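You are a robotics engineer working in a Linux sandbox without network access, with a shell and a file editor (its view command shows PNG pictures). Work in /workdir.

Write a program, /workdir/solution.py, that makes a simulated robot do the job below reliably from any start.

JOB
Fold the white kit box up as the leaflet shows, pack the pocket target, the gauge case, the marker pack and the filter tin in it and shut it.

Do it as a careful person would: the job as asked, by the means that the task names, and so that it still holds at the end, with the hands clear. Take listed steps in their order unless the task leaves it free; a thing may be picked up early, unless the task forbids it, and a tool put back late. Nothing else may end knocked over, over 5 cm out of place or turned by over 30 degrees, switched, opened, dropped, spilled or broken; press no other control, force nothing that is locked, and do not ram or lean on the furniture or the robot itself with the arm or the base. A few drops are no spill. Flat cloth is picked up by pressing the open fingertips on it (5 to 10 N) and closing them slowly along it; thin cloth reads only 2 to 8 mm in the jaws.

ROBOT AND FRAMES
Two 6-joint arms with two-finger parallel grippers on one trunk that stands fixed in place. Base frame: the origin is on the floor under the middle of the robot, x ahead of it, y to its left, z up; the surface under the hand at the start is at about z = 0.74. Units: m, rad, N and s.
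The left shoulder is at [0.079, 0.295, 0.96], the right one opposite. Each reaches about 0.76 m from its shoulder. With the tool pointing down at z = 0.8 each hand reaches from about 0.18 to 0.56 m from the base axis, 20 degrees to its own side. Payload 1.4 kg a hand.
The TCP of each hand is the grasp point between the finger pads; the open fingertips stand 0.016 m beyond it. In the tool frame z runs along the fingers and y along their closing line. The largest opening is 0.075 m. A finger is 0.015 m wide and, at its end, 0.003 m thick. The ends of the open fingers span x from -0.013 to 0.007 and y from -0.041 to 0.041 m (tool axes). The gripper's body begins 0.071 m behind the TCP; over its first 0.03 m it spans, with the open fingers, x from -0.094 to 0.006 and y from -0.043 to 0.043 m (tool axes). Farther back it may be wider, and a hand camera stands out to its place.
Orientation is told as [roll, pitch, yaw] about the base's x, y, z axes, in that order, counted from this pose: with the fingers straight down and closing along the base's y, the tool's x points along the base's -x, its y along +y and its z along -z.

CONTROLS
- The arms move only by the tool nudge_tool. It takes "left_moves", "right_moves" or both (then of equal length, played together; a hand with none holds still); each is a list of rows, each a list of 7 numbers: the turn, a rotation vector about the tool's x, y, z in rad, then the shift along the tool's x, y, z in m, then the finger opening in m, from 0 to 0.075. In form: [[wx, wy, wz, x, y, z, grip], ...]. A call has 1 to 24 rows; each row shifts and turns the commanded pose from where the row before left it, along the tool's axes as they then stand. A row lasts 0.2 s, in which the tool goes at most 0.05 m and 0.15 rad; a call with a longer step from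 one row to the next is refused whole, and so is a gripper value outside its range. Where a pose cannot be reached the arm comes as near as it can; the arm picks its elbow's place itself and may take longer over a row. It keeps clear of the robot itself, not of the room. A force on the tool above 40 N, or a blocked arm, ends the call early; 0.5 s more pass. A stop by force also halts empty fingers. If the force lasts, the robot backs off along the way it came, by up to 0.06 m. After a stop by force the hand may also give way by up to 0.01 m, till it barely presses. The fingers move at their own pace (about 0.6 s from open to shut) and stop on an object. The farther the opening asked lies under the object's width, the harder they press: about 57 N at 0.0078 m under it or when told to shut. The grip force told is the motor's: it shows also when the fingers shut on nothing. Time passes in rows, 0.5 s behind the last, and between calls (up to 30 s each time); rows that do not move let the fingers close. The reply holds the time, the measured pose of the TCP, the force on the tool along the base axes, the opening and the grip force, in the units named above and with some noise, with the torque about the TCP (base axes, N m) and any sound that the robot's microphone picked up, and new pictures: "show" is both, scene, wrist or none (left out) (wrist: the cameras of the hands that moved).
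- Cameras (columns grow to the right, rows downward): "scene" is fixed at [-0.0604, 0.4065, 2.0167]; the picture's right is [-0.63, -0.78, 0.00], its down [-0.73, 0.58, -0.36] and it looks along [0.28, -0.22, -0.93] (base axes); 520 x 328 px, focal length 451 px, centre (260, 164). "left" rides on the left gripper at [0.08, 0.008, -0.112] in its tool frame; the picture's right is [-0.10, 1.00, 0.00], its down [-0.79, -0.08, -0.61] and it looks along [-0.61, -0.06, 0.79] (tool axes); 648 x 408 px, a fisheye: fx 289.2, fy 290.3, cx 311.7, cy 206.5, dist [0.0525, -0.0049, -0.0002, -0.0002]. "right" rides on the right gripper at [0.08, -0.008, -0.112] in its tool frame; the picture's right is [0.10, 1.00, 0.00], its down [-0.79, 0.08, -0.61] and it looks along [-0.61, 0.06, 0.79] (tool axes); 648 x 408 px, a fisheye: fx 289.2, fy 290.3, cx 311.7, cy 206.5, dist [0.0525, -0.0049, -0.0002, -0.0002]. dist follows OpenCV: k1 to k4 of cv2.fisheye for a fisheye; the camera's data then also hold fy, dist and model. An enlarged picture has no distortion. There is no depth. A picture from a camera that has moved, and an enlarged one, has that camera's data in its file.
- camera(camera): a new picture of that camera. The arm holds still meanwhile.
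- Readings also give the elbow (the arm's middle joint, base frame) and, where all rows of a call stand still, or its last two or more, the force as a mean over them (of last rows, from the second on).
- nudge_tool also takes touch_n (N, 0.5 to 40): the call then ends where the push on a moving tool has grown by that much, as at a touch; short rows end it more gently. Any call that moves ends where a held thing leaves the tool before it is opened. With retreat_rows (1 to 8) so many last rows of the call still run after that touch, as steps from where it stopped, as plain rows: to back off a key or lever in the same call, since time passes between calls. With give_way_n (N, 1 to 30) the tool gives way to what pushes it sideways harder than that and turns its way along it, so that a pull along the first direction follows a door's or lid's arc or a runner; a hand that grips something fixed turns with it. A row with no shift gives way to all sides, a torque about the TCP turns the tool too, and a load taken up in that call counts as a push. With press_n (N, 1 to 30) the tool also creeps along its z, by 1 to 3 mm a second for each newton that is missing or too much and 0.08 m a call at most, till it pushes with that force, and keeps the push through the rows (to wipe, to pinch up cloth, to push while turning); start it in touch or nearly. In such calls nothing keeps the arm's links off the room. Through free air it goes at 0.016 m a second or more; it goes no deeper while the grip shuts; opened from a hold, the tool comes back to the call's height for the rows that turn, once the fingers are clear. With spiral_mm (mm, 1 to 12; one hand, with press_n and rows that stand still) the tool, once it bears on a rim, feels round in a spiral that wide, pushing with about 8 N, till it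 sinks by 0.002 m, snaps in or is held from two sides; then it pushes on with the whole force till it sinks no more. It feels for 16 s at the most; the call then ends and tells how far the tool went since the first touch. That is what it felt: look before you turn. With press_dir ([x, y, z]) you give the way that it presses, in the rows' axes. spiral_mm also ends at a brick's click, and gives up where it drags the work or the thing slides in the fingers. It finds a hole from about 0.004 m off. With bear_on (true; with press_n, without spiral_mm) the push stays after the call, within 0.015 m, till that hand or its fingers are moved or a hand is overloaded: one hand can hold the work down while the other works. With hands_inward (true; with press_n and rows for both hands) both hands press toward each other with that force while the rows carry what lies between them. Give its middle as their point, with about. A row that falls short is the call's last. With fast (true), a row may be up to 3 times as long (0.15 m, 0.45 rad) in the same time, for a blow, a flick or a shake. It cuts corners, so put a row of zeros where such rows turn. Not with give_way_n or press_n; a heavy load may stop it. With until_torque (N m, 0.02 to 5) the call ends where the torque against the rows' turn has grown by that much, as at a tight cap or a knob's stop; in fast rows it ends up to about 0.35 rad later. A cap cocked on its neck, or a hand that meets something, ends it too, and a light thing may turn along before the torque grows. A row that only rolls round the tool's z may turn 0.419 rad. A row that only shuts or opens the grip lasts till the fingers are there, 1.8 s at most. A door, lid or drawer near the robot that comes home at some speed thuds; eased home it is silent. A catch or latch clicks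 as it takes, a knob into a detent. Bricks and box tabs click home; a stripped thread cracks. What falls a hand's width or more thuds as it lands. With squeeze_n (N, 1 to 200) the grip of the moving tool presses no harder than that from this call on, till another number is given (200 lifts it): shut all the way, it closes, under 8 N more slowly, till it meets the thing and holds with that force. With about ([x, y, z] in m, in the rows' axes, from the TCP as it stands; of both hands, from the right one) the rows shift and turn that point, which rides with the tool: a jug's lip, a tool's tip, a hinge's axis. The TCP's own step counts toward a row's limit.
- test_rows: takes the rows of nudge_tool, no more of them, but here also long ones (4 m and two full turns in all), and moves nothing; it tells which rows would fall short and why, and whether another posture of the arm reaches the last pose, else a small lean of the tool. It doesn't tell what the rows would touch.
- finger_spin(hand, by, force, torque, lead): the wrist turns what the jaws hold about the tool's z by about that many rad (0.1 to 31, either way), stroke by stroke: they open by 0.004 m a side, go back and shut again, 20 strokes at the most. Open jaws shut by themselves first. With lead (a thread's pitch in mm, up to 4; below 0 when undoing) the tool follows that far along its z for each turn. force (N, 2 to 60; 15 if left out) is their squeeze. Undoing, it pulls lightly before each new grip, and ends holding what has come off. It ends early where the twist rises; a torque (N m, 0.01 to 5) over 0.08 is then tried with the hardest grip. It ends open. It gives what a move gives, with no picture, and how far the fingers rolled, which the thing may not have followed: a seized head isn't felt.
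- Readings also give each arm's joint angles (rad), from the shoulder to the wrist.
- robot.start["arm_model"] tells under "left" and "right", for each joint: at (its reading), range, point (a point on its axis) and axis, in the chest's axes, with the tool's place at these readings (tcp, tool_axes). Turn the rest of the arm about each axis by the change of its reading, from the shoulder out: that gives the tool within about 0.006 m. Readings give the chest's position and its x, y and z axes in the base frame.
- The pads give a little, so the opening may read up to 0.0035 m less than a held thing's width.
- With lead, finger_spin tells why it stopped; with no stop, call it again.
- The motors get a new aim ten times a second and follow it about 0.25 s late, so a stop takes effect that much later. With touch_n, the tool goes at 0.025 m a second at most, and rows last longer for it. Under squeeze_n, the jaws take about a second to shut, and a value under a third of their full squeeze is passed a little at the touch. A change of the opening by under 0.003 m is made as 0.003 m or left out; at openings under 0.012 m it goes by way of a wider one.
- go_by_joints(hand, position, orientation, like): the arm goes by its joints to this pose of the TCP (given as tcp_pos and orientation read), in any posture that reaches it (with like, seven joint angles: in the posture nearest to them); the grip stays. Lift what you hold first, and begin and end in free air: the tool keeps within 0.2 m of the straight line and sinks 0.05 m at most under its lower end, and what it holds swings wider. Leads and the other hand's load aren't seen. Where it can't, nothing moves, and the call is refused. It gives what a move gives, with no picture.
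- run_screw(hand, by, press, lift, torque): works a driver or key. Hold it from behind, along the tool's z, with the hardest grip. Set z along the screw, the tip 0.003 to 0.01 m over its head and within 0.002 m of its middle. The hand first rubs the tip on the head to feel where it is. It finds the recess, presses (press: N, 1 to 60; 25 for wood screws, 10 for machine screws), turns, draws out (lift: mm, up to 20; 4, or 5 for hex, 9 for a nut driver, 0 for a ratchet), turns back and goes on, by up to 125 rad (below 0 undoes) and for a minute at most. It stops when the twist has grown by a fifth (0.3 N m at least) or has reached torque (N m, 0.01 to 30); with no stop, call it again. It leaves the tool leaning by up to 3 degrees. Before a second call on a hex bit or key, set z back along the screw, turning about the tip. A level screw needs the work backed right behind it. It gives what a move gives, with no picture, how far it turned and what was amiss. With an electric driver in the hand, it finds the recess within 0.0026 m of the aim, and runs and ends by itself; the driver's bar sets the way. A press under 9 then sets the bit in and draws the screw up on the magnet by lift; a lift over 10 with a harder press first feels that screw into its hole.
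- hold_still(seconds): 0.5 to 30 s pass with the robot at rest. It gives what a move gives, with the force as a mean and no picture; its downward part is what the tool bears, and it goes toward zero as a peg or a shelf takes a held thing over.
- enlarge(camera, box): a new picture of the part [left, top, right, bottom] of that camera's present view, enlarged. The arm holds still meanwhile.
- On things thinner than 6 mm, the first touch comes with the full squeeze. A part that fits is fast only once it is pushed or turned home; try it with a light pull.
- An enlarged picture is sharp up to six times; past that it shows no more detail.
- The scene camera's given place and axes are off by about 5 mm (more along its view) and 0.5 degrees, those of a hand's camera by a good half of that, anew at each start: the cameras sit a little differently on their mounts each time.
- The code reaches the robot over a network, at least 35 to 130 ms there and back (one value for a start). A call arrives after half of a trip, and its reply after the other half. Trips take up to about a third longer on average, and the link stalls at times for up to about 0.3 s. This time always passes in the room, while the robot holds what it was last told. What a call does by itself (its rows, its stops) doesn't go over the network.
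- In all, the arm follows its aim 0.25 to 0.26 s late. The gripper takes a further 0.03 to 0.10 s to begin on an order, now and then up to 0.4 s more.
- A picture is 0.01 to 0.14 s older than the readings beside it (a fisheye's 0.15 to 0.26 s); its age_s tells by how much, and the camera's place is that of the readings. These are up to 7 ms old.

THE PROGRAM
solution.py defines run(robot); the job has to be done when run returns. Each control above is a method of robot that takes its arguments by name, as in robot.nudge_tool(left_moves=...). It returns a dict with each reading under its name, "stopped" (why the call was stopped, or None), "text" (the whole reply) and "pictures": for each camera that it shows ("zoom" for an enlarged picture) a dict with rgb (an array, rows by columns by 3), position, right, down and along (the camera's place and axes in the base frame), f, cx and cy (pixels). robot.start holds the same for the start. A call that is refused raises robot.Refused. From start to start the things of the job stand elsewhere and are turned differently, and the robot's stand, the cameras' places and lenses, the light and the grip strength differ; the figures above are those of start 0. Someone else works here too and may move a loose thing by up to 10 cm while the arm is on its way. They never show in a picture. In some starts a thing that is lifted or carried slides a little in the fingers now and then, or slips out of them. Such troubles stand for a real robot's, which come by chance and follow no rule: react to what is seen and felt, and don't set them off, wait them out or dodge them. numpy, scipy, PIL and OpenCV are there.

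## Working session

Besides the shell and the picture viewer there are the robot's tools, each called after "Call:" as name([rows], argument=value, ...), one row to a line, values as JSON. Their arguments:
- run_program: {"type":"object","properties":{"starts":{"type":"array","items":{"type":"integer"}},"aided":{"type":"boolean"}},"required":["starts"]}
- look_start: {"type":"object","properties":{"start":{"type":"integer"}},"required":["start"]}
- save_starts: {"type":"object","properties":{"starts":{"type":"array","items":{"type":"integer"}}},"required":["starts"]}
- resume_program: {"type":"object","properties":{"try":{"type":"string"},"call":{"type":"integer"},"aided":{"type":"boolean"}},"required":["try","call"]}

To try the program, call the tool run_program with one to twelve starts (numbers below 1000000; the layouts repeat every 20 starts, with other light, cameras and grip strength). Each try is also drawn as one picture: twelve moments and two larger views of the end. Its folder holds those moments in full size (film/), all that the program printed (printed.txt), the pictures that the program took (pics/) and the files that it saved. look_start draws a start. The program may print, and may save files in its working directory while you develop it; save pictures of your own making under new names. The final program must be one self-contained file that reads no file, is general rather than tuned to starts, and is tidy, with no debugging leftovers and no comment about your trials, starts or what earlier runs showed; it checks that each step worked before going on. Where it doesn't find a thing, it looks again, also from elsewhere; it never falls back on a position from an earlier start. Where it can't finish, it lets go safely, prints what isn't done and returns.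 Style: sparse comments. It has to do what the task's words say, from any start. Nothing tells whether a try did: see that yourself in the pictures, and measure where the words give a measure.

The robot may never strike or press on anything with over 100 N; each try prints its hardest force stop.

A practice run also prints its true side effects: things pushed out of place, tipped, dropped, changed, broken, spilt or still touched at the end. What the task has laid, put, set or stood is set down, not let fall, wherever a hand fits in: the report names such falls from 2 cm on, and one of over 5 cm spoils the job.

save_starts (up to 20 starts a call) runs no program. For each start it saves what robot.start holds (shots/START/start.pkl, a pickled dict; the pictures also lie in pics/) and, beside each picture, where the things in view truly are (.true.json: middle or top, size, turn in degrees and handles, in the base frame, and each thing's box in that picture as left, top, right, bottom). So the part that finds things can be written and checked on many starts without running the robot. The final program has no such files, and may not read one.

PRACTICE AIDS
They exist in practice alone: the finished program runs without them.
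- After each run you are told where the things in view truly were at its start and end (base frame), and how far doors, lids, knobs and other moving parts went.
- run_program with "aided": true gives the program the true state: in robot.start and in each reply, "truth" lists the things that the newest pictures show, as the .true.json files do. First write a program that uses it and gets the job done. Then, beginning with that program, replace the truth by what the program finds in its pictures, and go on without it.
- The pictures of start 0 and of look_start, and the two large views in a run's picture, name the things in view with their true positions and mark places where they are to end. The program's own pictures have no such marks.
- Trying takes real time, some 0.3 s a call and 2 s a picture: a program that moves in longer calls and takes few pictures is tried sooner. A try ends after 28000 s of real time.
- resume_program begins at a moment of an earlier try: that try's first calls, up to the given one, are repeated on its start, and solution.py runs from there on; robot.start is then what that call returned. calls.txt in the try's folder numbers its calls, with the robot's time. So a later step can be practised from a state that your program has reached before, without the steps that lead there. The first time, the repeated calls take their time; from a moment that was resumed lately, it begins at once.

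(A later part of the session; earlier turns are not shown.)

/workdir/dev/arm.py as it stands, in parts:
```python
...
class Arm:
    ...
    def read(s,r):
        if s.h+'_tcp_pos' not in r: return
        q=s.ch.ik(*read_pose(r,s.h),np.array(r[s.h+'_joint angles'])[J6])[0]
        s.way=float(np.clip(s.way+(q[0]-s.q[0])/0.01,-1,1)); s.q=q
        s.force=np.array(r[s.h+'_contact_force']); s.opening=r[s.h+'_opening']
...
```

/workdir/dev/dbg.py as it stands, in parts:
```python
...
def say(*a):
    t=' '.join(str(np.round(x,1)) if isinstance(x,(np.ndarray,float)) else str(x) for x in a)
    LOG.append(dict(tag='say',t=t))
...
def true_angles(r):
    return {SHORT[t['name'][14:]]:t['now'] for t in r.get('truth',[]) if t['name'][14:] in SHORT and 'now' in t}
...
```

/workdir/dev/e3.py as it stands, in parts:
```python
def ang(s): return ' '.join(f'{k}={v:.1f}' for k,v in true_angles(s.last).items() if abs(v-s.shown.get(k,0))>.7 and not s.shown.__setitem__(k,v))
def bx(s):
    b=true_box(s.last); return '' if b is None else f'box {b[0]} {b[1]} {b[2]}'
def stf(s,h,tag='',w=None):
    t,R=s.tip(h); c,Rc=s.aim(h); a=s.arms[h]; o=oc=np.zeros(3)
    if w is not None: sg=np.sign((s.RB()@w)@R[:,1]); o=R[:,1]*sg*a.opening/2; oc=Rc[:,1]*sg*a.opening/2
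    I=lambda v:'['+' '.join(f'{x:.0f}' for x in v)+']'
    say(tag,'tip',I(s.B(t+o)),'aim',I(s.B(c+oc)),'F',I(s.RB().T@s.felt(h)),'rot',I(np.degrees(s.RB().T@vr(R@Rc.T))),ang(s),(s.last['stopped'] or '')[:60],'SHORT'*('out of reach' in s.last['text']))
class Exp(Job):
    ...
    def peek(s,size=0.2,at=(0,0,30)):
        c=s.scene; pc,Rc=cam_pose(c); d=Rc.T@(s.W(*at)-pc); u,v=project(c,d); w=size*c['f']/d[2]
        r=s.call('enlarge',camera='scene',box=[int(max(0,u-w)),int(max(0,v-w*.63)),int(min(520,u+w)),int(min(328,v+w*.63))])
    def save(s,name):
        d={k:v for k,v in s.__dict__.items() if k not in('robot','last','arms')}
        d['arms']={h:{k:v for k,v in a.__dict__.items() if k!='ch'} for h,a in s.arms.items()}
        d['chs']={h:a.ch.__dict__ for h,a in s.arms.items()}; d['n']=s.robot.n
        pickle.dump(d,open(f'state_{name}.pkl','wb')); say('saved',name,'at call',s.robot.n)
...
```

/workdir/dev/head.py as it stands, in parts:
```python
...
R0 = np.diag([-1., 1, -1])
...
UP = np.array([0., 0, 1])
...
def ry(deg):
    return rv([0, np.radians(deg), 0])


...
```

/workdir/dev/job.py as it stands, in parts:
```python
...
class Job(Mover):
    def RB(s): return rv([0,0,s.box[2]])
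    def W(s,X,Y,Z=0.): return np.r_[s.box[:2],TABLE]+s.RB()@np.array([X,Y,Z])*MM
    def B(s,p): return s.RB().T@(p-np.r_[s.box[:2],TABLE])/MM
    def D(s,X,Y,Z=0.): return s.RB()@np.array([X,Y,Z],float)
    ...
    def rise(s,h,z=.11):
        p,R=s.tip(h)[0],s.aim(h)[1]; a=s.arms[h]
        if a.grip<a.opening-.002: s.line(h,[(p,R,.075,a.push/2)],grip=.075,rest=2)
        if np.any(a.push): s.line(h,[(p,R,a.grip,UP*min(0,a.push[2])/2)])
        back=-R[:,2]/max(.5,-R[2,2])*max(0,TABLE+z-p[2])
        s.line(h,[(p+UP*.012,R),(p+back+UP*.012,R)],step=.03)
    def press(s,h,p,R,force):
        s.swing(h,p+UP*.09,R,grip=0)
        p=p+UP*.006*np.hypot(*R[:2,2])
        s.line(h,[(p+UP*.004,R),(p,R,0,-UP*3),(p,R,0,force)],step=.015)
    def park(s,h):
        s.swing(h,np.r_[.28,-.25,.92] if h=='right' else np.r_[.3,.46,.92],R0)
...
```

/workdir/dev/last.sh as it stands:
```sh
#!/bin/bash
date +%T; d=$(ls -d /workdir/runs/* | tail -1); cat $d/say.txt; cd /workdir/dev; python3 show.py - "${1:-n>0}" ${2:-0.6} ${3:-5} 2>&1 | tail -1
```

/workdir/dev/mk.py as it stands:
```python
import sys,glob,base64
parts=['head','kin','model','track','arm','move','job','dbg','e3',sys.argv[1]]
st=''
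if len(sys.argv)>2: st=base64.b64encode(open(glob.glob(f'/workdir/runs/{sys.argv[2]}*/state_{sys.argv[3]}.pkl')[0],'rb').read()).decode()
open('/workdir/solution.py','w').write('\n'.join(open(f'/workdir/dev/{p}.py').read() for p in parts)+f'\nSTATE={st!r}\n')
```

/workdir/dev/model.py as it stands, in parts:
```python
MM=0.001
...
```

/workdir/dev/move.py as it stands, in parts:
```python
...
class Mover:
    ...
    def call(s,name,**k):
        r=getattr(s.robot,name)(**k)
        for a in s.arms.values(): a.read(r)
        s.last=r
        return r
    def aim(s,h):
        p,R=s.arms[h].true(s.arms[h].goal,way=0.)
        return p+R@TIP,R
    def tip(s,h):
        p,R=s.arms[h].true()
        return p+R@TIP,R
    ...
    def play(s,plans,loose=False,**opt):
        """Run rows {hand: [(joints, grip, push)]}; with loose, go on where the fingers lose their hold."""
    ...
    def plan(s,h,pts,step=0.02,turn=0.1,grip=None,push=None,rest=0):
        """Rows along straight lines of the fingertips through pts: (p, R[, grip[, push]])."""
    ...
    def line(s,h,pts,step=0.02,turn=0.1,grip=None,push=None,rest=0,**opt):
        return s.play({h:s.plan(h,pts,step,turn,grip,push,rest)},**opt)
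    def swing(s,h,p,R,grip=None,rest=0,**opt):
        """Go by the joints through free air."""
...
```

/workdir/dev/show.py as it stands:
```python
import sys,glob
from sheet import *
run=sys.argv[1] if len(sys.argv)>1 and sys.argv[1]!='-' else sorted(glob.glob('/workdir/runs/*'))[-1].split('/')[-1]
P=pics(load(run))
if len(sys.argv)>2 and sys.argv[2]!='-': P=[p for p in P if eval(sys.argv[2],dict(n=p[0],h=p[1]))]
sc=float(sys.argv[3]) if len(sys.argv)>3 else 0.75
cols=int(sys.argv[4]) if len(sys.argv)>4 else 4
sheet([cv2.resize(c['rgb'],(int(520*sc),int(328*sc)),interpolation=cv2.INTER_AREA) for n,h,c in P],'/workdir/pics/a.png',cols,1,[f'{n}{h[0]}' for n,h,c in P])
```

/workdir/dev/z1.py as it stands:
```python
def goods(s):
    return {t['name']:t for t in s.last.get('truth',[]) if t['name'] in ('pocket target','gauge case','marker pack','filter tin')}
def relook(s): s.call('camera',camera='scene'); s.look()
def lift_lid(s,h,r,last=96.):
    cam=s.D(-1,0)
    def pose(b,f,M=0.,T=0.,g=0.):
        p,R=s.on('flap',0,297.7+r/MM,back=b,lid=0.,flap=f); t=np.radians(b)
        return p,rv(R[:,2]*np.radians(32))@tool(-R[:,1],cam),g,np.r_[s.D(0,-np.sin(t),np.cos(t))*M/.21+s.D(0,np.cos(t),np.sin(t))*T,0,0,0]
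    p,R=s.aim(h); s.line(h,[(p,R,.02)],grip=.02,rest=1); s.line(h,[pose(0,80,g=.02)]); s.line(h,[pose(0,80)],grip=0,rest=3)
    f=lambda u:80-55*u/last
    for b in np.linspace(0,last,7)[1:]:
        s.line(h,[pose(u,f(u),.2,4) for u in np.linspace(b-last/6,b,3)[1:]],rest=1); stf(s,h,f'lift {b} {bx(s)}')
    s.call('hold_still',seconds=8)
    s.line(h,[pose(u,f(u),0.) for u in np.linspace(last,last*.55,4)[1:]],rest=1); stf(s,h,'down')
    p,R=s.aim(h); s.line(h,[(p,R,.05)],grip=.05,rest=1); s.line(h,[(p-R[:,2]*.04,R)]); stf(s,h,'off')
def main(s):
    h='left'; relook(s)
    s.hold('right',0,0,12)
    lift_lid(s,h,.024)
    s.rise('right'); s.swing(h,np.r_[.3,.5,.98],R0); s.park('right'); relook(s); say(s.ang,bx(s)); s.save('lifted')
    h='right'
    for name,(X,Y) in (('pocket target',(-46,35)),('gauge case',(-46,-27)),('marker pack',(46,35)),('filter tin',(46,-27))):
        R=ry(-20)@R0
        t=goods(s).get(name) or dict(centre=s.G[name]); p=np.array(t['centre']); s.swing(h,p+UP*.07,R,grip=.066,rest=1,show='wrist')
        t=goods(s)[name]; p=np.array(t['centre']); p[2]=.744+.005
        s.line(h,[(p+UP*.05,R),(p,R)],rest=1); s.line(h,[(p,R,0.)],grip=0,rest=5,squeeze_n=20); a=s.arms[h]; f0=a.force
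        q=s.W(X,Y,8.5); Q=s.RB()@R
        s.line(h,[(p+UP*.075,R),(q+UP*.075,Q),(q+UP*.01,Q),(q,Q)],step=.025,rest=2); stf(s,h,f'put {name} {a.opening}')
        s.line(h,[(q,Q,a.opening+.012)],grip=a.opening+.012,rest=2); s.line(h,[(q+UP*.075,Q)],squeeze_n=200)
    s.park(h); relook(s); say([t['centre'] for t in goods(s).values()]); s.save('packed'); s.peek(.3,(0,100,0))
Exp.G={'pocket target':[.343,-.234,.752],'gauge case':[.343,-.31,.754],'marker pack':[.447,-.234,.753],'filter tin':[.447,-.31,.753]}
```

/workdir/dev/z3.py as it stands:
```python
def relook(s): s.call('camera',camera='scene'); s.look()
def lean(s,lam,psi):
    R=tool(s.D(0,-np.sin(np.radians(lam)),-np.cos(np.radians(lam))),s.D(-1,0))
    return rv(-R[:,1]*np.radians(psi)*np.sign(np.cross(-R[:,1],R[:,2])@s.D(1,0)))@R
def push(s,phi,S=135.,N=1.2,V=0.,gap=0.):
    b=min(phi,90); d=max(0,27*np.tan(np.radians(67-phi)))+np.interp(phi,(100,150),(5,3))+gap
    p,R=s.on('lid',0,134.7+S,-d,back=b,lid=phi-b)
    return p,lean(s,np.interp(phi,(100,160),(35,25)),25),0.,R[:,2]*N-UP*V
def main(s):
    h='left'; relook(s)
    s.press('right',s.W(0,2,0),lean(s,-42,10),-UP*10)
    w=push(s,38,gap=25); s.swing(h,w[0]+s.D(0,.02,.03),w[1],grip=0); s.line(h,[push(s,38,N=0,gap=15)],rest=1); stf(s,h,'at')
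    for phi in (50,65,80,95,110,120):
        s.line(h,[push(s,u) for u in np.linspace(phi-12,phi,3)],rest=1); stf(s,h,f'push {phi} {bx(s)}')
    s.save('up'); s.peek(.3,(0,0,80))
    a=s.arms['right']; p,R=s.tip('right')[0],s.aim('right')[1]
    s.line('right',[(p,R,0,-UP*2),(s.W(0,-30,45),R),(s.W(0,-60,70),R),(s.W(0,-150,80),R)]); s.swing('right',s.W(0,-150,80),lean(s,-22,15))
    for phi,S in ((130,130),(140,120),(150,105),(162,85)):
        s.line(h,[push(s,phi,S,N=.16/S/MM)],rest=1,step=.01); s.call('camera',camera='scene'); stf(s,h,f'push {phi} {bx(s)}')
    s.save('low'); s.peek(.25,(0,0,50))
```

Call:
resume_program(try="080_start13", call=333, aided=true)

```text
start 13: the program ran to its end; ended at 718 s after 24 calls; force stops 0; side effects: none; picture: runs/082_start13/film.png
truly, at the start (base frame, m): white kit box middle [0.402, 0.173, 0.741], turned 176.0 degrees; pocket target middle [0.343, -0.234, 0.752], turned -90.0 degrees; white kit box inside top [0.402, 0.171, 0.743], turned 176.0 degrees; gauge case middle [0.343, -0.31, 0.754], turned -90.0 degrees; marker pack middle [0.447, -0.234, 0.753], turned -90.0 degrees; filter tin middle [0.447, -0.31, 0.753], turned -90.0 degrees; kit goods tray middle [0.395, -0.272, 0.746], turned -90.0 degrees; white kit box lid flap middle [0.377, -0.144, 0.741], turned to 0.0 degrees (shut 90.0, open 0.0); white kit box right back ear middle [0.278, 0.072, 0.741], turned to 0.0 degrees (shut 90.0, open 0.0); white kit box right lid wing middle [0.28, -0.038, 0.741], turned to 0.0 degrees (shut 90.0, open 0.0); white kit box right side middle [0.287, 0.182, 0.741], turned to 0.0 degrees (shut 90.0, open 0.0); white kit box back wall middle [0.393, 0.062, 0.741], turned to -0.0 degrees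 (shut 90.0, open 0.0); white kit box lid middle [0.385, -0.043, 0.741], turned to 0.0 degrees (shut 90.0, open 0.0); white kit box left lid wing middle [0.49, -0.054, 0.741], turned to 0.0 degrees (shut 90.0, open 0.0); white kit box right front ear middle [0.296, 0.294, 0.741], turned to -0.0 degrees (shut 90.0, open 0.0); white kit box left back ear middle [0.509, 0.054, 0.741], turned to 0.0 degrees (shut 90.0, open 0.0)
truly, at the end (base frame, m): white kit box middle [0.379, 0.048, 0.741], turned -3.0 degrees; pocket target middle [0.348, -0.256, 0.752], turned -90.0 degrees; white kit box inside top [0.379, 0.05, 0.743], turned -3.0 degrees; gauge case middle [0.321, 0.023, 0.753], turned -93.0 degrees; marker pack middle [0.429, 0.078, 0.752], turned -94.0 degrees; filter tin middle [0.427, 0.017, 0.752], turned -93.0 degrees; white kit box wall top middle [0.375, -0.035, 0.79], turned to 79.8 degrees (shut 90.0, open 0.0); white kit box front wall middle [0.375, -0.038, 0.766], turned to 89.5 degrees (shut 90.0, open 0.0); white kit box inner wall middle [0.375, -0.031, 0.767], turned to 99.2 degrees (shut 90.0, open 0.0); white kit box lid flap middle [0.387, 0.213, 0.946], turned to 51.5 degrees (shut 90.0, open 0.0); white kit box left side middle [0.287, 0.053, 0.766], turned to 88.8 degrees (shut 90.0, open 0.0); kit goods tray middle [0.395, -0.272, 0.746], turned -90.0 degrees; white kit box right side middle [0.471, 0.044, 0.766], turned to 89.1 degrees (shut 90.0, open 0.0); white kit box left back ear middle [0.318, 0.137, 0.766], turned to 85.3 degrees (shut 90.0, open 0.0); white kit box right back ear middle [0.448, 0.13, 0.766], turned to 85.6 degrees (shut 90.0, open 0.0); white kit box lid middle [0.386, 0.196, 0.852], turned to 26.2 degrees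 (shut 90.0, open 0.0)
truly, parts that move: white kit box lid flap turns from 90 (shut) to 0 (open) degrees: 0 at the start, 0 to 51.5 on the way, 51.5 at the end; white kit box right back ear turns from 90 (shut) to 0 (open) degrees: 0 at the start, 0 to 90 on the way, 85.6 at the end; white kit box right lid wing turns from 90 (shut) to 0 (open) degrees: 0 at the start, 0 to 100.9 on the way, 100.9 at the end; white kit box right side turns from 90 (shut) to 0 (open) degrees: 0 at the start, 0 to 89.1 on the way, 89.1 at the end; white kit box back wall turns from 90 (shut) to 0 (open) degrees: -0 at the start, -0 to 90.5 on the way, 90.5 at the end; white kit box lid turns from 90 (shut) to 0 (open) degrees: 0 at the start, -0.7 to 60.3 on the way, 26.2 at the end; white kit box left lid wing turns from 90 (shut) to 0 (open) degrees: 0 at the start, 0 to 99.8 on the way, 99.7 at the end; white kit box right front ear turns from 90 (shut) to 0 (open) degrees: -0 at the start, -0 to -0 on the way, -0 at the end
```

```bash
cd /workdir/dev; ./last.sh "h=='zoom'" 1.3 2
```

```text
04:40:55
at tip [3 252 84] aim [-0 252 87] F [-1 1 2] rot [-0 1 0] front=90.5 top=80.0  
push 50 box [0.379, 0.05, 0.741] -2.0 0 tip [1 210 134] aim [-0 214 133] F [0 1 1] rot [-1 1 -0] lid=0.8 bearL=86.0  
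push 65 box [0.379, 0.05, 0.741] -2.0 0 tip [3 165 165] aim [-0 169 165] F [-0 1 1] rot [-1 1 -0] lid=2.9 back=63.8  
push 80 box [0.379, 0.05, 0.741] -2.0 0 tip [2 121 180] aim [-0 123 181] F [0 -0 0] rot [-1 1 -0] lid=4.3 back=77.5  
push 95 box [0.379, 0.05, 0.741] -2.0 0 tip [4 78 184] aim [-0 80 185] F [0 -1 -0] rot [-0 1 -0] lid=6.2 back=89.8  
push 110 box [0.379, 0.05, 0.741] -2.0 0 tip [4 45 178] aim [-0 45 178] F [1 -2 -1] rot [0 1 0] lid=19.5 back=90.5  
push 120 box [0.379, 0.05, 0.741] -2.0 0 tip [5 21 169] aim [-0 23 169] F [0 -1 -1] rot [-0 0 0] lid=30.4  
saved up at call 344
push 130 box [0.379, 0.048, 0.741] -3.0 0 tip [5 3 153] aim [-0 6 152] F [1 -1 -2] rot [-1 0 0] lid=39.9 front=89.5 bearL=90.0  
push 140 box [0.379, 0.048, 0.741] -3.0 0 tip [3 -7 131] aim [-0 -3 129] F [1 -1 -3] rot [-1 0 -0] lid=50.3  
push 150 box [0.379, 0.048, 0.741] -3.0 0 tip [2 -7 106] aim [-0 -3 105] F [1 -1 -4] rot [-1 0 -1] lid=60.3  
push 162 box [0.379, 0.048, 0.741] -3.0 0 tip [2 102 364] aim [-0 102 372] F [1 -1 -2] rot [0 3 -0] flap=51.5 bearL=85.3 lid=26.2  
saved low at call 356
```

```bash
cd /workdir/dev; python3 - <<'EOF'
s=open('z3.py').read()
s=s.replace("max(0,27*np.tan(np.radians(67-phi)))","27*np.tan(np.radians(max(0,67-phi)))")
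a=s.index("    s.press('right'"); b=s.index("    a=s.arms['right']")
s=s[:a]+s[b:]
s+='''    k='right'; Rp=lean(s,-24,15)
    s.line(k,[(s.W(0,-125,55),Rp)],rest=1); stf(s,k,'paddle')
    for Y,H in ((-100,0),(-90,1.5),(-82,3),(-76,4.5),(-75,5.5)):
        s.play({k:s.plan(k,[(s.W(0,Y,55),Rp,0,s.D(0,H))],rest=2)}); s.call('camera',camera='scene'); stf(s,k,f'paddle {bx(s)}')
    s.save('paddle'); s.peek(.2,(0,0,50))
    for phi,N in ((166,4),(170,6),(174,7)):
        s.line(h,[push(s,phi,85,N=N)],rest=2,step=.004); s.call('camera',camera='scene'); stf(s,h,f'push {phi} {bx(s)}'); stf(s,k,'   ')
    s.line(k,[(s.W(0,-80,56),Rp),(s.W(0,-125,70),Rp)]); s.call('camera',camera='scene'); stf(s,k,'away')
    for phi,N in ((178,7),(180,10),(180,15)):
        s.line(h,[push(s,phi,85,N=N)],rest=2,step=.004); say(s.last.get('heard')); s.call('camera',camera='scene'); stf(s,h,f'push {phi} {bx(s)}')
    s.save('shut')
    s.rise(h,.15); s.park(k); s.swing(h,np.r_[.3,.5,.98],R0); relook(s); say(ang(s),true_angles(s.last)); s.call('hold_still',seconds=20); relook(s); say(true_angles(s.last)); s.peek(.2,(0,0,50))
'''
open('z3.py','w').write(s)
EOF
python3 mk.py z3 082 up
```

```text
(no output)
```

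Call:
resume_program(try="082_start13", call=344, aided=true)

```text
start 13: the program ran to its end; ended at 727 s after 33 calls; force stops 1, the hardest at 40 N; side effects: kit box lid is still touched; picture: runs/083_start13/film.png
truly, at the start (base frame, m): white kit box middle [0.402, 0.173, 0.741], turned 176.0 degrees; pocket target middle [0.343, -0.234, 0.752], turned -90.0 degrees; white kit box inside top [0.402, 0.171, 0.743], turned 176.0 degrees; gauge case middle [0.343, -0.31, 0.754], turned -90.0 degrees; marker pack middle [0.447, -0.234, 0.753], turned -90.0 degrees; filter tin middle [0.447, -0.31, 0.753], turned -90.0 degrees; kit goods tray middle [0.395, -0.272, 0.746], turned -90.0 degrees; white kit box lid flap middle [0.377, -0.144, 0.741], turned to 0.0 degrees (shut 90.0, open 0.0); white kit box right back ear middle [0.278, 0.072, 0.741], turned to 0.0 degrees (shut 90.0, open 0.0); white kit box right lid wing middle [0.28, -0.038, 0.741], turned to 0.0 degrees (shut 90.0, open 0.0); white kit box right side middle [0.287, 0.182, 0.741], turned to 0.0 degrees (shut 90.0, open 0.0); white kit box back wall middle [0.393, 0.062, 0.741], turned to -0.0 degrees (shut 90.0, open 0.0); white kit box lid middle [0.385, -0.043, 0.741], turned to 0.0 degrees (shut 90.0, open 0.0); white kit box left lid wing middle [0.49, -0.054, 0.741], turned to 0.0 degrees (shut 90.0, open 0.0); white kit box right front ear middle [0.296, 0.294, 0.741], turned to -0.0 degrees (shut 90.0, open 0.0); white kit box left back ear middle [0.509, 0.054, 0.741], turned to 0.0 degrees (shut 90.0, open 0.0)
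truly, at the end (base frame, m): white kit box middle [0.381, 0.057, 0.741], turned -4.0 degrees; pocket target middle [0.348, -0.256, 0.752], turned -90.0 degrees; white kit box inside top [0.381, 0.059, 0.743], turned -4.0 degrees; gauge case middle [0.322, 0.032, 0.753], turned -94.0 degrees; marker pack middle [0.432, 0.086, 0.752], turned -95.0 degrees; filter tin middle [0.429, 0.024, 0.752], turned -94.0 degrees; white kit box lid middle [0.382, 0.062, 0.8], turned to 82.3 degrees (shut 90.0, open 0.0); white kit box lid flap middle [0.375, -0.033, 0.797], turned to 49.2 degrees (shut 90.0, open 0.0); white kit box wall top middle [0.376, -0.026, 0.79], turned to 78.6 degrees (shut 90.0, open 0.0); white kit box front wall middle [0.375, -0.03, 0.766], turned to 89.5 degrees (shut 90.0, open 0.0); white kit box inner wall middle [0.376, -0.023, 0.767], turned to 100.4 degrees (shut 90.0, open 0.0); white kit box left lid wing middle [0.3, 0.062, 0.783], turned to 108.9 degrees (shut 90.0, open 0.0); white kit box right lid wing middle [0.465, 0.051, 0.782], turned to 100.9 degrees (shut 90.0, open 0.0); white kit box left front ear middle [0.313, -0.022, 0.766], turned to 89.6 degrees (shut 90.0, open 0.0); white kit box left side middle [0.289, 0.063, 0.766], turned to 88.9 degrees (shut 90.0, open 0.0); white kit box back wall middle [0.387, 0.143, 0.766], turned to 90.5 degrees (shut 90.0, open 0.0)
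truly, parts that move: white kit box lid flap turns from 90 (shut) to 0 (open) degrees: 0 at the start, 0 to 80.6 on the way, 49.2 at the end; white kit box right back ear turns from 90 (shut) to 0 (open) degrees: 0 at the start, 0 to 90 on the way, 90 at the end; white kit box right lid wing turns from 90 (shut) to 0 (open) degrees: 0 at the start, 0 to 100.9 on the way, 100.9 at the end; white kit box right side turns from 90 (shut) to 0 (open) degrees: 0 at the start, 0 to 89.1 on the way, 89.1 at the end; white kit box back wall turns from 90 (shut) to 0 (open) degrees: -0 at the start, -0 to 90.5 on the way, 90.5 at the end; white kit box lid turns from 90 (shut) to 0 (open) degrees: 0 at the start, -0.7 to 82.3 on the way, 82.3 at the end; white kit box left lid wing turns from 90 (shut) to 0 (open) degrees: 0 at the start, 0 to 108.9 on the way, 108.9 at the end; white kit box right front ear turns from 90 (shut) to 0 (open) degrees: -0 at the start, -0 to -0 on the way, -0 at the end
```

```bash
cd /workdir/dev; ./last.sh "h=='zoom'" 1.3 2
```

```text
04:42:56
push 130 box [0.379, 0.048, 0.741] -3.0 0 tip [4 3 154] aim [-0 6 152] F [1 -2 -3] rot [-1 0 -0] lid=39.9 front=89.5 bearL=90.0  
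push 140 box [0.379, 0.048, 0.741] -3.0 0 tip [3 -7 131] aim [-0 -3 129] F [1 -1 -3] rot [-1 0 -0] lid=50.2  
push 150 box [0.379, 0.048, 0.741] -3.0 0 tip [2 -7 106] aim [-0 -3 105] F [1 -1 -3] rot [-1 0 -0] lid=60.5  
push 162 box [0.379, 0.049, 0.741] -3.0 0 tip [1 2 79] aim [0 7 79] F [0 0 -2] rot [-1 1 -0] lid=73.6  
saved low at call 355
paddle tip [1 -126 53] aim [0 -125 55] F [-0 -0 -0] rot [0 0 -0]   
paddle box [0.379, 0.049, 0.741] -3.0 0 tip [-1 -102 53] aim [-0 -100 55] F [0 -0 1] rot [-0 0 0]   
paddle box [0.379, 0.049, 0.741] -3.0 0 tip [-1 -97 48] aim [-0 -90 55] F [-0 2 0] rot [-1 1 -1] flap=61.4  
paddle box [0.379, 0.049, 0.741] -3.0 0 tip [-1 -92 45] aim [-0 -82 55] F [-0 4 0] rot [-2 1 -1] lid=76.4 flap=66.8 back=87.7  
paddle box [0.38, 0.053, 0.741] -3.0 0 tip [-3 -84 45] aim [-0 -76 55] F [-1 4 4] rot [-2 0 -0] top=79.2 flap=75.9 front=90.2 inner=99.8 back=89.0  
paddle box [0.381, 0.057, 0.741] -4.0 0 tip [-3 -80 48] aim [-0 -75 55] F [-0 4 3] rot [-1 0 -0] lid=75.2 flap=79.8 back=90.3  
saved paddle at call 367
push 166 box [0.381, 0.057, 0.741] -4.0 0 tip [0 6 74] aim [-0 5 73] F [2 -3 -8] rot [0 1 0] flap=80.6 lid=76.4  
    tip [-3 -79 48] aim [-0 -75 55] F [-0 4 3] rot [-1 0 -0]   
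push 170 box [0.381, 0.057, 0.741] -4.0 0 tip [0 5 73] aim [-0 3 67] F [3 -5 -13] rot [0 1 0] flap=79.8  
    tip [-3 -80 48] aim [-0 -75 55] F [-1 4 4] rot [-1 1 -0]   
push 174 box [0.381, 0.057, 0.741] -4.0 0 tip [0 6 72] aim [-0 2 62] F [5 -7 -17] rot [0 1 0]   
    tip [-2 -80 47] aim [-0 -75 55] F [-1 4 4] rot [-1 0 -0]   
away tip [-1 -125 68] aim [-0 -125 70] F [0 0 0] rot [-0 0 0] flap=78.2 front=89.4  
    ~~~~~~^^^^^^^^^^^^^^^^^^^^^^^^^^^^^^^^^^^^^^^^^
  File "solution.py", line 354, in line
    return s.play({h:s.plan(h,pts,step,turn,grip,push,rest)},**opt)
           ~~~~~~^^^^^^^^^^^^^^^^^^^^^^^^^^^^^^^^^^^^^^^^^^^^^^^^^^
  File "solution.py", line 339, in play
    else: raise Fault(why)
          ^^^^^^^^^^^^^^^^
<run_path>.Fault: stopped in row 4 (left hand): the force on the tool passed its limit at 40 N (the readings are from after the stop); the commanded pose is now the measured one
```

```bash
cd /workdir/dev; python3 - <<'EOF'
s=open('z3.py').read()
a=s.index("def main")
s=s[:a]+'''def main(s):
    h='left'; k='right'; relook(s); Rp=lean(s,-22,15)
    def left(phi,S,N,H):
        p,R,g,F=push(s,phi,S,N); return p,R,g,F-s.D(0,H)
    s.line(h,[left(158,85,2,0),left(158,60,2.7,0)],rest=1,step=.006); s.call('camera',camera='scene'); stf(s,h,'60')
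    s.line(k,[(s.W(0,-125,68),Rp)],rest=1); stf(s,k,'paddle'); off=np.zeros(3)
    def both(phi,N,Y,Z,H):
        nonlocal off
        s.play({h:s.plan(h,[left(phi,60,N,H*.4)],step=.004,rest=2),k:s.plan(k,[(s.W(0,Y,Z)+off,Rp,0,s.D(0,H))],step=.006,rest=2)})
        off+=UP*.7*(s.W(0,Y,Z)-s.tip(k)[0])[2]
        s.call('camera',camera='scene'); stf(s,k,f'paddle {bx(s)}'); stf(s,h,'   left')
    for w in ((158,2.7,-100,68,0),(158,2.7,-88,68,2),(158,2.7,-78,68,3.5),(158,2.7,-70,68,4.5),(162,3.5,-72,61,4.5),(166,4,-74,55,4.5),(170,6,-76,53,4.5),(173,7,-77,53,3)): both(*w)
    s.save('in'); s.peek(.2,(0,0,50))
    s.line(k,[(s.W(0,-82,58),Rp),(s.W(0,-125,75),Rp)]); s.call('camera',camera='scene'); stf(s,k,'away')
    for phi,N in ((177,7),(180,10),(180,15)):
        s.line(h,[push(s,phi,60,N=N)],rest=2,step=.004); say(s.last.get('heard')); s.call('camera',camera='scene'); stf(s,h,f'push {phi} {bx(s)}')
    s.save('shut')
    s.rise(h,.15); s.park(k); s.swing(h,np.r_[.3,.5,.98],R0); relook(s); say(ang(s),true_angles(s.last)); s.call('hold_still',seconds=20); relook(s); say(true_angles(s.last)); s.peek(.2,(0,0,50))
'''
open('z3.py','w').write(s)
EOF
python3 mk.py z3 083 low
```

```text
(no output)
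```

Call:
resume_program(try="083_start13", call=355, aided=true)

```text
start 13: the program ran to its end; ended at 761 s after 37 calls; force stops 0; side effects: none; picture: runs/084_start13/film.png
truly, at the start (base frame, m): white kit box middle [0.402, 0.173, 0.741], turned 176.0 degrees; pocket target middle [0.343, -0.234, 0.752], turned -90.0 degrees; white kit box inside top [0.402, 0.171, 0.743], turned 176.0 degrees; gauge case middle [0.343, -0.31, 0.754], turned -90.0 degrees; marker pack middle [0.447, -0.234, 0.753], turned -90.0 degrees; filter tin middle [0.447, -0.31, 0.753], turned -90.0 degrees; kit goods tray middle [0.395, -0.272, 0.746], turned -90.0 degrees; white kit box lid flap middle [0.377, -0.144, 0.741], turned to 0.0 degrees (shut 90.0, open 0.0); white kit box right back ear middle [0.278, 0.072, 0.741], turned to 0.0 degrees (shut 90.0, open 0.0); white kit box right lid wing middle [0.28, -0.038, 0.741], turned to 0.0 degrees (shut 90.0, open 0.0); white kit box right side middle [0.287, 0.182, 0.741], turned to 0.0 degrees (shut 90.0, open 0.0); white kit box back wall middle [0.393, 0.062, 0.741], turned to -0.0 degrees (shut 90.0, open 0.0); white kit box lid middle [0.385, -0.043, 0.741], turned to 0.0 degrees (shut 90.0, open 0.0); white kit box left lid wing middle [0.49, -0.054, 0.741], turned to 0.0 degrees (shut 90.0, open 0.0); white kit box right front ear middle [0.296, 0.294, 0.741], turned to -0.0 degrees (shut 90.0, open 0.0); white kit box left back ear middle [0.509, 0.054, 0.741], turned to 0.0 degrees (shut 90.0, open 0.0)
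truly, at the end (base frame, m): white kit box middle [0.379, 0.048, 0.741], turned -3.0 degrees; pocket target middle [0.348, -0.256, 0.752], turned -90.0 degrees; gauge case middle [0.322, 0.022, 0.753], turned -93.0 degrees; kit goods tray middle [0.395, -0.272, 0.746], turned -90.0 degrees; white kit box wall top middle [0.375, -0.035, 0.79], turned to 79.7 degrees (shut 90.0, open 0.0); white kit box left front ear middle [0.312, -0.032, 0.766], turned to 89.6 degrees (shut 90.0, open 0.0); white kit box lid flap middle [0.376, -0.026, 0.795], turned to 91.2 degrees (shut 90.0, open 0.0); white kit box front wall middle [0.375, -0.039, 0.766], turned to 89.5 degrees (shut 90.0, open 0.0); white kit box inner wall middle [0.375, -0.032, 0.767], turned to 99.3 degrees (shut 90.0, open 0.0); white kit box left lid wing middle [0.297, 0.055, 0.784], turned to 101.6 degrees (shut 90.0, open 0.0); white kit box left side middle [0.288, 0.053, 0.766], turned to 88.8 degrees (shut 90.0, open 0.0); white kit box lid middle [0.38, 0.057, 0.802], turned to 84.6 degrees (shut 90.0, open 0.0); white kit box right lid wing middle [0.463, 0.046, 0.784], turned to 100.9 degrees (shut 90.0, open 0.0); white kit box right side middle [0.471, 0.043, 0.766], turned to 89.1 degrees (shut 90.0, open 0.0); white kit box left back ear middle [0.319, 0.135, 0.766], turned to 89.3 degrees (shut 90.0, open 0.0); white kit box back wall middle [0.384, 0.136, 0.766], turned to 86.7 degrees (shut 90.0, open 0.0)
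truly, parts that move: white kit box lid flap turns from 90 (shut) to 0 (open) degrees: 0 at the start, 0 to 111.5 on the way, 91.2 at the end; white kit box right back ear turns from 90 (shut) to 0 (open) degrees: 0 at the start, 0 to 89.4 on the way, 89.3 at the end; white kit box right lid wing turns from 90 (shut) to 0 (open) degrees: 0 at the start, 0 to 100.9 on the way, 100.9 at the end; white kit box right side turns from 90 (shut) to 0 (open) degrees: 0 at the start, 0 to 89.1 on the way, 89.1 at the end; white kit box back wall turns from 90 (shut) to 0 (open) degrees: -0 at the start, -0 to 90.5 on the way, 86.7 at the end; white kit box lid turns from 90 (shut) to 0 (open) degrees: 0 at the start, 0 to 84.6 on the way, 84.6 at the end; white kit box left lid wing turns from 90 (shut) to 0 (open) degrees: 0 at the start, 0 to 102.5 on the way, 101.6 at the end; white kit box right front ear turns from 90 (shut) to 0 (open) degrees: -0 at the start, -0 to -0 on the way, -0 at the end
```

```bash
cd /workdir/dev; ./last.sh "h=='zoom'" 1.3 2
```

```text
04:45:43
60 tip [-1 26 73] aim [0 32 75] F [1 -0 -3] rot [-1 1 -1] lid=75.1 back=87.9 bearR=89.4  
paddle tip [-0 -126 67] aim [-0 -125 68] F [-0 -0 -0] rot [0 0 -0]   
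paddle box [0.379, 0.049, 0.741] -3.0 0 tip [-1 -101 67] aim [-0 -100 68] F [-0 -1 1] rot [0 -0 -0] flap=51.5  
   left tip [-1 27 73] aim [0 32 75] F [1 -1 -3] rot [-1 1 -1]   
paddle box [0.379, 0.049, 0.741] -3.0 0 tip [-1 -95 63] aim [-0 -88 69] F [-0 2 2] rot [-1 0 -0] flap=63.7  
   left tip [-1 26 74] aim [0 32 75] F [1 -1 -3] rot [-1 1 -1]   
paddle box [0.379, 0.049, 0.741] -3.0 0 tip [-1 -84 66] aim [-0 -78 72] F [-0 3 2] rot [-1 1 -0] flap=82.7 lid=69.8 back=89.3  
   left tip [-2 25 77] aim [0 32 75] F [2 -3 -6] rot [-2 1 -1]   
paddle box [0.379, 0.049, 0.741] -3.0 0 tip [-2 -74 67] aim [-0 -70 74] F [-1 3 4] rot [-1 0 -0] flap=98.3 lid=66.7 back=90.5  
   left tip [-2 24 79] aim [0 32 75] F [2 -4 -7] rot [-2 1 -1]   
paddle box [0.379, 0.049, 0.741] -3.0 0 tip [-1 -71 63] aim [-0 -72 68] F [-1 2 4] rot [-0 0 0] flap=103.5 lid=67.7  
   left tip [-2 24 77] aim [-0 30 71] F [3 -5 -10] rot [-2 1 -1]   
paddle box [0.379, 0.049, 0.741] -3.0 0 tip [-3 -71 56] aim [0 -74 60] F [-0 2 4] rot [0 0 0] flap=106.6 lid=72.0  
   left tip [-2 23 72] aim [-0 29 67] F [3 -4 -9] rot [-2 1 -1]   
paddle box [0.379, 0.049, 0.741] -3.0 0 tip [-4 -71 55] aim [-0 -76 57] F [-0 1 4] rot [1 0 1] flap=111.5 lid=80.5 back=89.8  
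   left tip [-2 23 64] aim [-0 28 63] F [1 -3 -8] rot [-1 1 -1]   
paddle box [0.379, 0.049, 0.741] -3.0 0 tip [-4 -74 52] aim [-0 -77 56] F [-0 0 4] rot [0 0 1] flap=101.5 lid=83.4 back=88.7  
   left tip [-2 24 61] aim [-0 27 60] F [2 -3 -9] rot [-1 1 -0]   
saved in at call 375
away tip [-3 -124 74] aim [-0 -125 75] F [-0 -1 2] rot [-0 0 0] flap=93.0  
None
push 177 box [0.379, 0.048, 0.741] -3.0 0 tip [-1 24 60] aim [-0 27 56] F [3 -2 -11] rot [-1 1 -0]   
None
push 180 box [0.379, 0.048, 0.741] -3.0 0 tip [-2 24 59] aim [-0 27 53] F [3 -3 -15] rot [-1 1 -0] wingL=100.9  
None
push 180 box [0.379, 0.048, 0.741] -3.0 0 tip [-4 26 56] aim [-0 27 53] F [3 -2 -19] rot [-0 2 -0] wingL=101.8  
saved shut at call 384
flap=91.2 lid=84.6 {'top': 79.7, 'fearL': 89.6, 'flap': 91.2, 'front': 89.5, 'inner': 99.3, 'wingL': 101.6, 'sideL': 88.8, 'lid': 84.6, 'wingR': 100.9}
{'top': 79.7, 'fearL': 89.6, 'flap': 91.2, 'front': 89.5, 'inner': 99.3, 'wingL': 101.6, 'sideL': 88.8, 'lid': 84.6, 'wingR': 100.9}
```

View /workdir/pics/a.png

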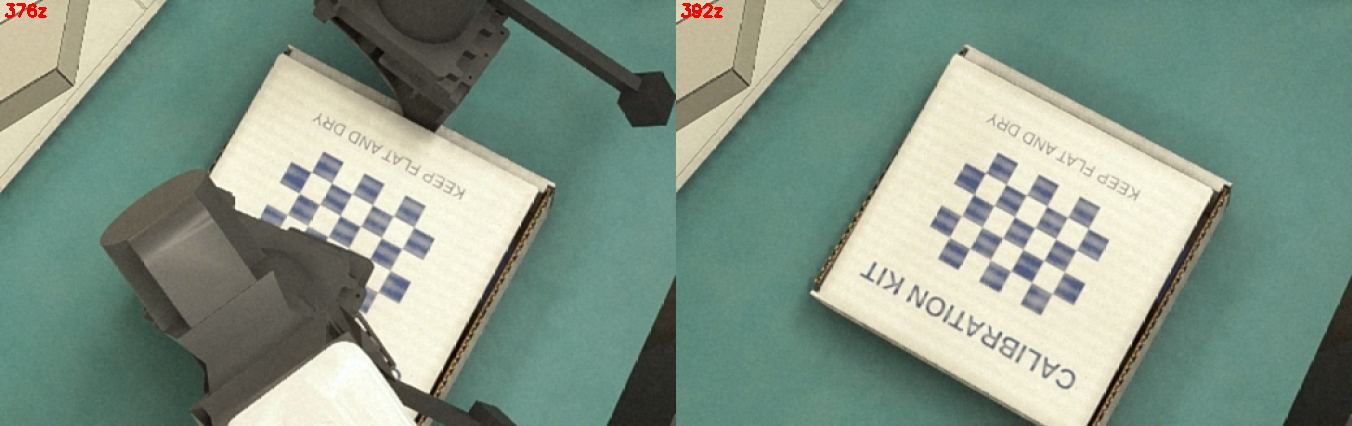

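```bash
cd /workdir/dev; python3 - <<'EOF'
s=open('z3.py').read()
a=s.index("def main")
s=s[:a]+'''def goods(s):
    return {t['name']:t for t in s.last.get('truth',[]) if t['name'] in ('pocket target','gauge case','marker pack','filter tin')}
Exp.G={'pocket target':[.343,-.234,.752],'gauge case':[.343,-.31,.754],'marker pack':[.447,-.234,.753],'filter tin':[.447,-.31,.753]}
def pack(s):
    h='right'; a=s.arms[h]; R=ry(-20)@R0
    for name,(X,Y) in (('pocket target',(-40,35)),('gauge case',(-40,-27)),('marker pack',(44,35)),('filter tin',(44,-27))):
        p=np.array(s.G[name]); s.swing(h,p+UP*.07,R,grip=.066,rest=1,show='wrist')
        for k in range(4):
            say(name,goods(s)[name]['centre'],s.tip(h)[0]*1e3,s.last['time_s'])
            p=np.array(goods(s)[name]['centre']); p[2]=.744+.005
            s.line(h,[(p+UP*.04,R,.06)],rest=1,show='wrist'); say(name,goods(s)[name]['centre'],s.last['time_s'])
            s.line(h,[(p+UP*.022,R,.06)],rest=1,show='wrist'); say(name,goods(s)[name]['centre'],s.last['time_s'])
            if np.linalg.norm((goods(s)[name]['centre']-p)[:2])<.003: break
        s.line(h,[(p,R)],rest=1); s.line(h,[(p,R,0.)],grip=0,rest=5,squeeze_n=20)
        q=s.W(X,Y,8.5); Q=s.RB()@R
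        s.line(h,[(p+UP*.075,R),(q+UP*.075,Q),(q+UP*.01,Q),(q,Q)],step=.025,rest=2); stf(s,h,f'put {name} {a.opening}')
        s.line(h,[(q,Q,a.opening+.012)],grip=a.opening+.012,rest=2); s.line(h,[(q+UP*.075,Q)],squeeze_n=200)
    s.park(h); relook(s); say([s.B(np.array(t['centre'])) for t in goods(s).values()]); s.save('packed')
def main(s):
    h='left'; k='right'; relook(s); pack(s); Rp=lean(s,-22,15)
    s.press('right',s.W(0,2,0),lean(s,-42,10),-UP*10)
    w=push(s,38,gap=25); s.swing(h,w[0]+s.D(0,.02,.03),w[1],grip=0); s.line(h,[push(s,38,N=0,gap=15)],rest=1); stf(s,h,'at')
    s.line(h,[push(s,u) for u in np.linspace(38,120,12)],rest=1); stf(s,h,f'push {bx(s)}')
    p,R=s.tip('right')[0],s.aim('right')[1]
    s.line('right',[(p,R,0,-UP*2),(s.W(0,-30,45),R),(s.W(0,-60,70),R),(s.W(0,-150,80),R)]); s.swing('right',s.W(0,-150,80),Rp)
    s.line(h,[push(s,phi,S,N=.16/S/MM) for phi,S in ((130,130),(140,120),(148,105),(154,85),(155,60))],rest=1,step=.01); relook(s); stf(s,h,f'push {bx(s)}'); s.save('low')
    def left(phi,S,N,H):
        p,R,g,F=push(s,phi,S,N); return p,R,g,F-s.D(0,H)
    s.line(k,[(s.W(0,-125,68),Rp)],rest=1); off=np.zeros(3)
    def both(phi,N,Y,Z,H):
        nonlocal off
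        s.play({h:s.plan(h,[left(phi,60,N,H*.4)],step=.004,rest=2),k:s.plan(k,[(s.W(0,Y,Z)+off,Rp,0,s.D(0,H))],step=.006,rest=2)})
        off+=UP*.7*(s.W(0,Y,Z)-s.tip(k)[0])[2]
        s.call('camera',camera='scene'); stf(s,k,f'paddle {bx(s)}'); stf(s,h,'   left')
    for w in ((156,2.7,-88,68,2),(158,2.7,-78,68,3.5),(158,2.7,-70,68,4.5),(162,3.5,-72,61,4.5),(166,4,-74,55,4.5),(170,6,-76,53,4.5),(173,7,-77,53,3)): both(*w)
    s.save('in')
    s.line(k,[(s.W(0,-82,58),Rp),(s.W(0,-125,75),Rp)]); s.call('camera',camera='scene'); stf(s,k,'away')
    for phi,N in ((177,7),(180,10),(180,15)):
        s.line(h,[push(s,phi,60,N=N)],rest=2,step=.004); say(s.last.get('heard')); s.call('camera',camera='scene'); stf(s,h,f'push {phi} {bx(s)}')
    s.save('shut')
    s.rise(h,.1); s.park(k); relook(s); say(true_angles(s.last))
    R=lean(s,15,15); s.press(h,s.W(0,-55,50),R,-UP*15); say(s.last.get('heard')); s.call('hold_still',seconds=8);  s.call('camera',camera='scene'); stf(s,h,'front'); s.rise(h,.12)
    s.swing(h,np.r_[.3,.5,.98],R0); relook(s); say(true_angles(s.last)); s.call('hold_still',seconds=30); relook(s); say(true_angles(s.last)); s.peek(.2,(0,0,50))
'''
open('z3.py','w').write(s)
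EOF
python3 mk.py z3 080 lifted
```

```text
(no output)
```

Call:
resume_program(try="080_start13", call=307, aided=true)

```text
start 13: the program ran to its end; ended at 783 s after 84 calls; force stops 0; side effects: none; picture: runs/085_start13/film.png
truly, at the start (base frame, m): white kit box middle [0.402, 0.173, 0.741], turned 176.0 degrees; pocket target middle [0.343, -0.234, 0.752], turned -90.0 degrees; white kit box inside top [0.402, 0.171, 0.743], turned 176.0 degrees; gauge case middle [0.343, -0.31, 0.754], turned -90.0 degrees; marker pack middle [0.447, -0.234, 0.753], turned -90.0 degrees; filter tin middle [0.447, -0.31, 0.753], turned -90.0 degrees; kit goods tray middle [0.395, -0.272, 0.746], turned -90.0 degrees; white kit box lid flap middle [0.377, -0.144, 0.741], turned to 0.0 degrees (shut 90.0, open 0.0); white kit box right back ear middle [0.278, 0.072, 0.741], turned to 0.0 degrees (shut 90.0, open 0.0); white kit box right lid wing middle [0.28, -0.038, 0.741], turned to 0.0 degrees (shut 90.0, open 0.0); white kit box right side middle [0.287, 0.182, 0.741], turned to 0.0 degrees (shut 90.0, open 0.0); white kit box back wall middle [0.393, 0.062, 0.741], turned to -0.0 degrees (shut 90.0, open 0.0); white kit box lid middle [0.385, -0.043, 0.741], turned to 0.0 degrees (shut 90.0, open 0.0); white kit box left lid wing middle [0.49, -0.054, 0.741], turned to 0.0 degrees (shut 90.0, open 0.0); white kit box right front ear middle [0.296, 0.294, 0.741], turned to -0.0 degrees (shut 90.0, open 0.0); white kit box left back ear middle [0.509, 0.054, 0.741], turned to 0.0 degrees (shut 90.0, open 0.0)
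truly, at the end (base frame, m): white kit box middle [0.381, 0.05, 0.741], turned -2.0 degrees; pocket target middle [0.344, 0.085, 0.751], turned -92.0 degrees; white kit box inside top [0.381, 0.051, 0.743], turned -2.0 degrees; gauge case middle [0.335, 0.007, 0.753], turned -100.0 degrees; marker pack middle [0.429, 0.08, 0.752], turned -93.0 degrees; filter tin middle [0.425, 0.015, 0.752], turned -93.0 degrees; kit goods tray middle [0.395, -0.272, 0.746], turned -90.0 degrees; white kit box wall top middle [0.378, -0.034, 0.79], turned to 79.7 degrees (shut 90.0, open 0.0); white kit box front wall middle [0.377, -0.037, 0.766], turned to 89.5 degrees (shut 90.0, open 0.0); white kit box inner wall middle [0.378, -0.03, 0.767], turned to 99.3 degrees (shut 90.0, open 0.0); white kit box left side middle [0.289, 0.053, 0.766], turned to 89.7 degrees (shut 90.0, open 0.0); white kit box lid flap middle [0.383, 0.119, 0.954], turned to -15.5 degrees (shut 90.0, open 0.0); white kit box left lid wing middle [0.3, 0.128, 0.854], turned to 99.4 degrees (shut 90.0, open 0.0); white kit box right side middle [0.472, 0.046, 0.766], turned to 89.7 degrees (shut 90.0, open 0.0); white kit box lid middle [0.384, 0.143, 0.857], turned to 56.7 degrees (shut 90.0, open 0.0); white kit box right lid wing middle [0.467, 0.122, 0.854], turned to 100.8 degrees (shut 90.0, open 0.0)
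truly, parts that move: white kit box lid flap turns from 90 (shut) to 0 (open) degrees: 0 at the start, -70.7 to 92.8 on the way, -15.5 at the end; white kit box right back ear turns from 90 (shut) to 0 (open) degrees: 0 at the start, 0 to 90.1 on the way, 86.8 at the end; white kit box right lid wing turns from 90 (shut) to 0 (open) degrees: 0 at the start, 0 to 100.9 on the way, 100.8 at the end; white kit box right side turns from 90 (shut) to 0 (open) degrees: 0 at the start, 0 to 90.1 on the way, 89.7 at the end; white kit box back wall turns from 90 (shut) to 0 (open) degrees: -0 at the start, -0 to 90.6 on the way, 50.2 at the end; white kit box lid turns from 90 (shut) to 0 (open) degrees: 0 at the start, -0.3 to 95.3 on the way, 56.7 at the end; white kit box left lid wing turns from 90 (shut) to 0 (open) degrees: 0 at the start, 0 to 99.9 on the way, 99.4 at the end; white kit box right front ear turns from 90 (shut) to 0 (open) degrees: -0 at the start, -0 to -0 on the way, -0 at the end
```

```bash
cd /workdir/dev; ./last.sh "h=='zoom'" 1.3 2
```

```text
04:50:18
pocket target [0.343, -0.234, 0.752] [ 342.5 -235.2  822.4] 618.3
pocket target [0.326, -0.259, 0.752] 619.4
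pocket target [0.326, -0.259, 0.752] 620.4
pocket target [0.326, -0.259, 0.752] [ 343.4 -235.8  771.5] 620.4
pocket target [0.326, -0.259, 0.752] 621.6
pocket target [0.326, -0.259, 0.752] 622.6
put pocket target 0.0434 tip [-42 33 7] aim [-40 35 9] F [1 0 -1] rot [-1 0 -0] lid=-0.0  
gauge case [0.343, -0.312, 0.754] [ 341.4 -308.5  821.6] 638.0
gauge case [0.343, -0.312, 0.754] 639.6
gauge case [0.343, -0.312, 0.754] 640.6
put gauge case 0.0419 tip [-43 -32 5] aim [-40 -27 9] F [0 -0 2] rot [-1 1 -0]   
marker pack [0.447, -0.234, 0.753] [ 444.8 -235.   820.1] 655.1
marker pack [0.447, -0.234, 0.753] 656.3
marker pack [0.447, -0.234, 0.753] 657.2
put marker pack 0.0434 tip [44 33 5] aim [44 35 9] F [-0 -0 2] rot [-0 0 -0]   
filter tin [0.447, -0.31, 0.753] [ 447.6 -309.3  821. ] 673.7
filter tin [0.447, -0.31, 0.753] 675.4
filter tin [0.447, -0.31, 0.753] 676.3
put filter tin 0.0442 tip [43 -31 5] aim [44 -27 9] F [-1 -1 4] rot [-0 0 -0] top=80.1  
[array([-38.65627311,  34.9102648 ,  11.        ]), array([-37.63561548, -33.11148362,  13.        ]), array([46.48189352, 33.6885514 , 12.        ]), array([ 45.32695304, -30.42592522,  12.        ])]
saved packed at call 344
at tip [1 252 84] aim [-0 252 87] F [-0 1 1] rot [-0 1 0] front=90.4  
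push box [0.38, 0.05, 0.741] -2.0 0 tip [2 25 165] aim [-0 23 169] F [1 -2 -1] rot [0 1 0] lid=29.8 back=90.5  
push box [0.38, 0.05, 0.741] -2.0 0 tip [1 28 78] aim [0 33 78] F [1 -0 -3] rot [-1 1 -1] lid=68.7 front=89.5 bearR=89.8  
saved low at call 353
paddle box [0.38, 0.05, 0.741] -2.0 0 tip [-2 -94 64] aim [-0 -88 68] F [0 3 -1] rot [-1 1 -0] lid=69.4 flap=63.7  
   left tip [-0 26 76] aim [-0 33 77] F [0 -0 -2] rot [-1 1 -1]   
paddle box [0.38, 0.05, 0.741] -2.0 0 tip [-2 -88 62] aim [-0 -78 71] F [-1 4 2] rot [-2 0 -0] lid=68.2 flap=73.5  
   left tip [0 26 77] aim [-0 32 75] F [2 -3 -6] rot [-2 1 -1]   
paddle box [0.38, 0.05, 0.741] -2.0 0 tip [-2 -81 63] aim [-0 -70 75] F [-1 4 4] rot [-2 0 -1] lid=66.7 flap=84.2  
   left tip [-0 26 79] aim [-0 32 75] F [2 -4 -7] rot [-2 1 -1]   
paddle box [0.38, 0.05, 0.741] -2.0 0 tip [-2 -80 62] aim [-0 -72 72] F [-1 4 4] rot [-2 0 -0] flap=85.6  
   left tip [-0 26 79] aim [-0 30 71] F [4 -7 -12] rot [-2 1 -1]   
paddle box [0.38, 0.05, 0.741] -2.0 0 tip [-2 -80 56] aim [-0 -74 65] F [-1 3 4] rot [-2 0 -0] lid=68.7 flap=86.5  
   left tip [-0 25 76] aim [-0 29 67] F [4 -7 -13] rot [-2 1 -0]   
paddle box [0.38, 0.05, 0.741] -2.0 0 tip [-3 -81 54] aim [-0 -76 62] F [-1 3 4] rot [-1 0 0] lid=70.2  
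   left tip [-0 25 74] aim [-0 28 63] F [4 -7 -15] rot [-2 1 -0]   
paddle box [0.38, 0.05, 0.741] -2.0 0 tip [-3 -80 54] aim [-0 -77 62] F [-0 2 2] rot [-1 1 0] flap=92.8 lid=74.7  
   left tip [-0 25 68] aim [-0 27 60] F [4 -6 -15] rot [-2 1 -0]   
saved in at call 368
away tip [-2 -126 72] aim [-0 -125 75] F [-0 0 -1] rot [-0 0 0]   
None
push 177 box [0.38, 0.05, 0.741] -2.0 0 tip [0 25 68] aim [-0 27 56] F [5 -6 -17] rot [-2 1 -0]   
None
push 180 box [0.381, 0.05, 0.741] -2.0 0 tip [-1 25 65] aim [-0 27 53] F [5 -6 -21] rot [-1 1 -0] flap=92.0  
None
push 180 box [0.381, 0.05, 0.741] -2.0 0 tip [-2 27 62] aim [-0 27 53] F [5 -6 -25] rot [-1 2 -0]   
saved shut at call 376
{'lid': 58.1, 'wingL': 99.7, 'flap': 62.0, 'back': 77.5, 'wingR': 100.9, 'sideL': 88.8, 'bearR': 88.6, 'top': 79.7, 'sideR': 89.1, 'inner': 99.3, 'front': 89.5}
None
front tip [3 -54 45] aim [-0 -55 52] F [-0 -0 -15] rot [1 0 0] flap=-65.5 lid=94.7 wingL=99.3 back=87.5  
{'top': 79.7, 'front': 89.5, 'inner': 99.3, 'sideL': 89.7, 'flap': -15.5, 'wingL': 99.4, 'sideR': 89.7, 'lid': 56.7, 'wingR': 100.8}
{'top': 79.7, 'front': 89.5, 'inner': 99.3, 'sideL': 89.7, 'flap': -15.5, 'wingL': 99.4, 'sideR': 89.7, 'lid': 56.7, 'wingR': 100.8}
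```

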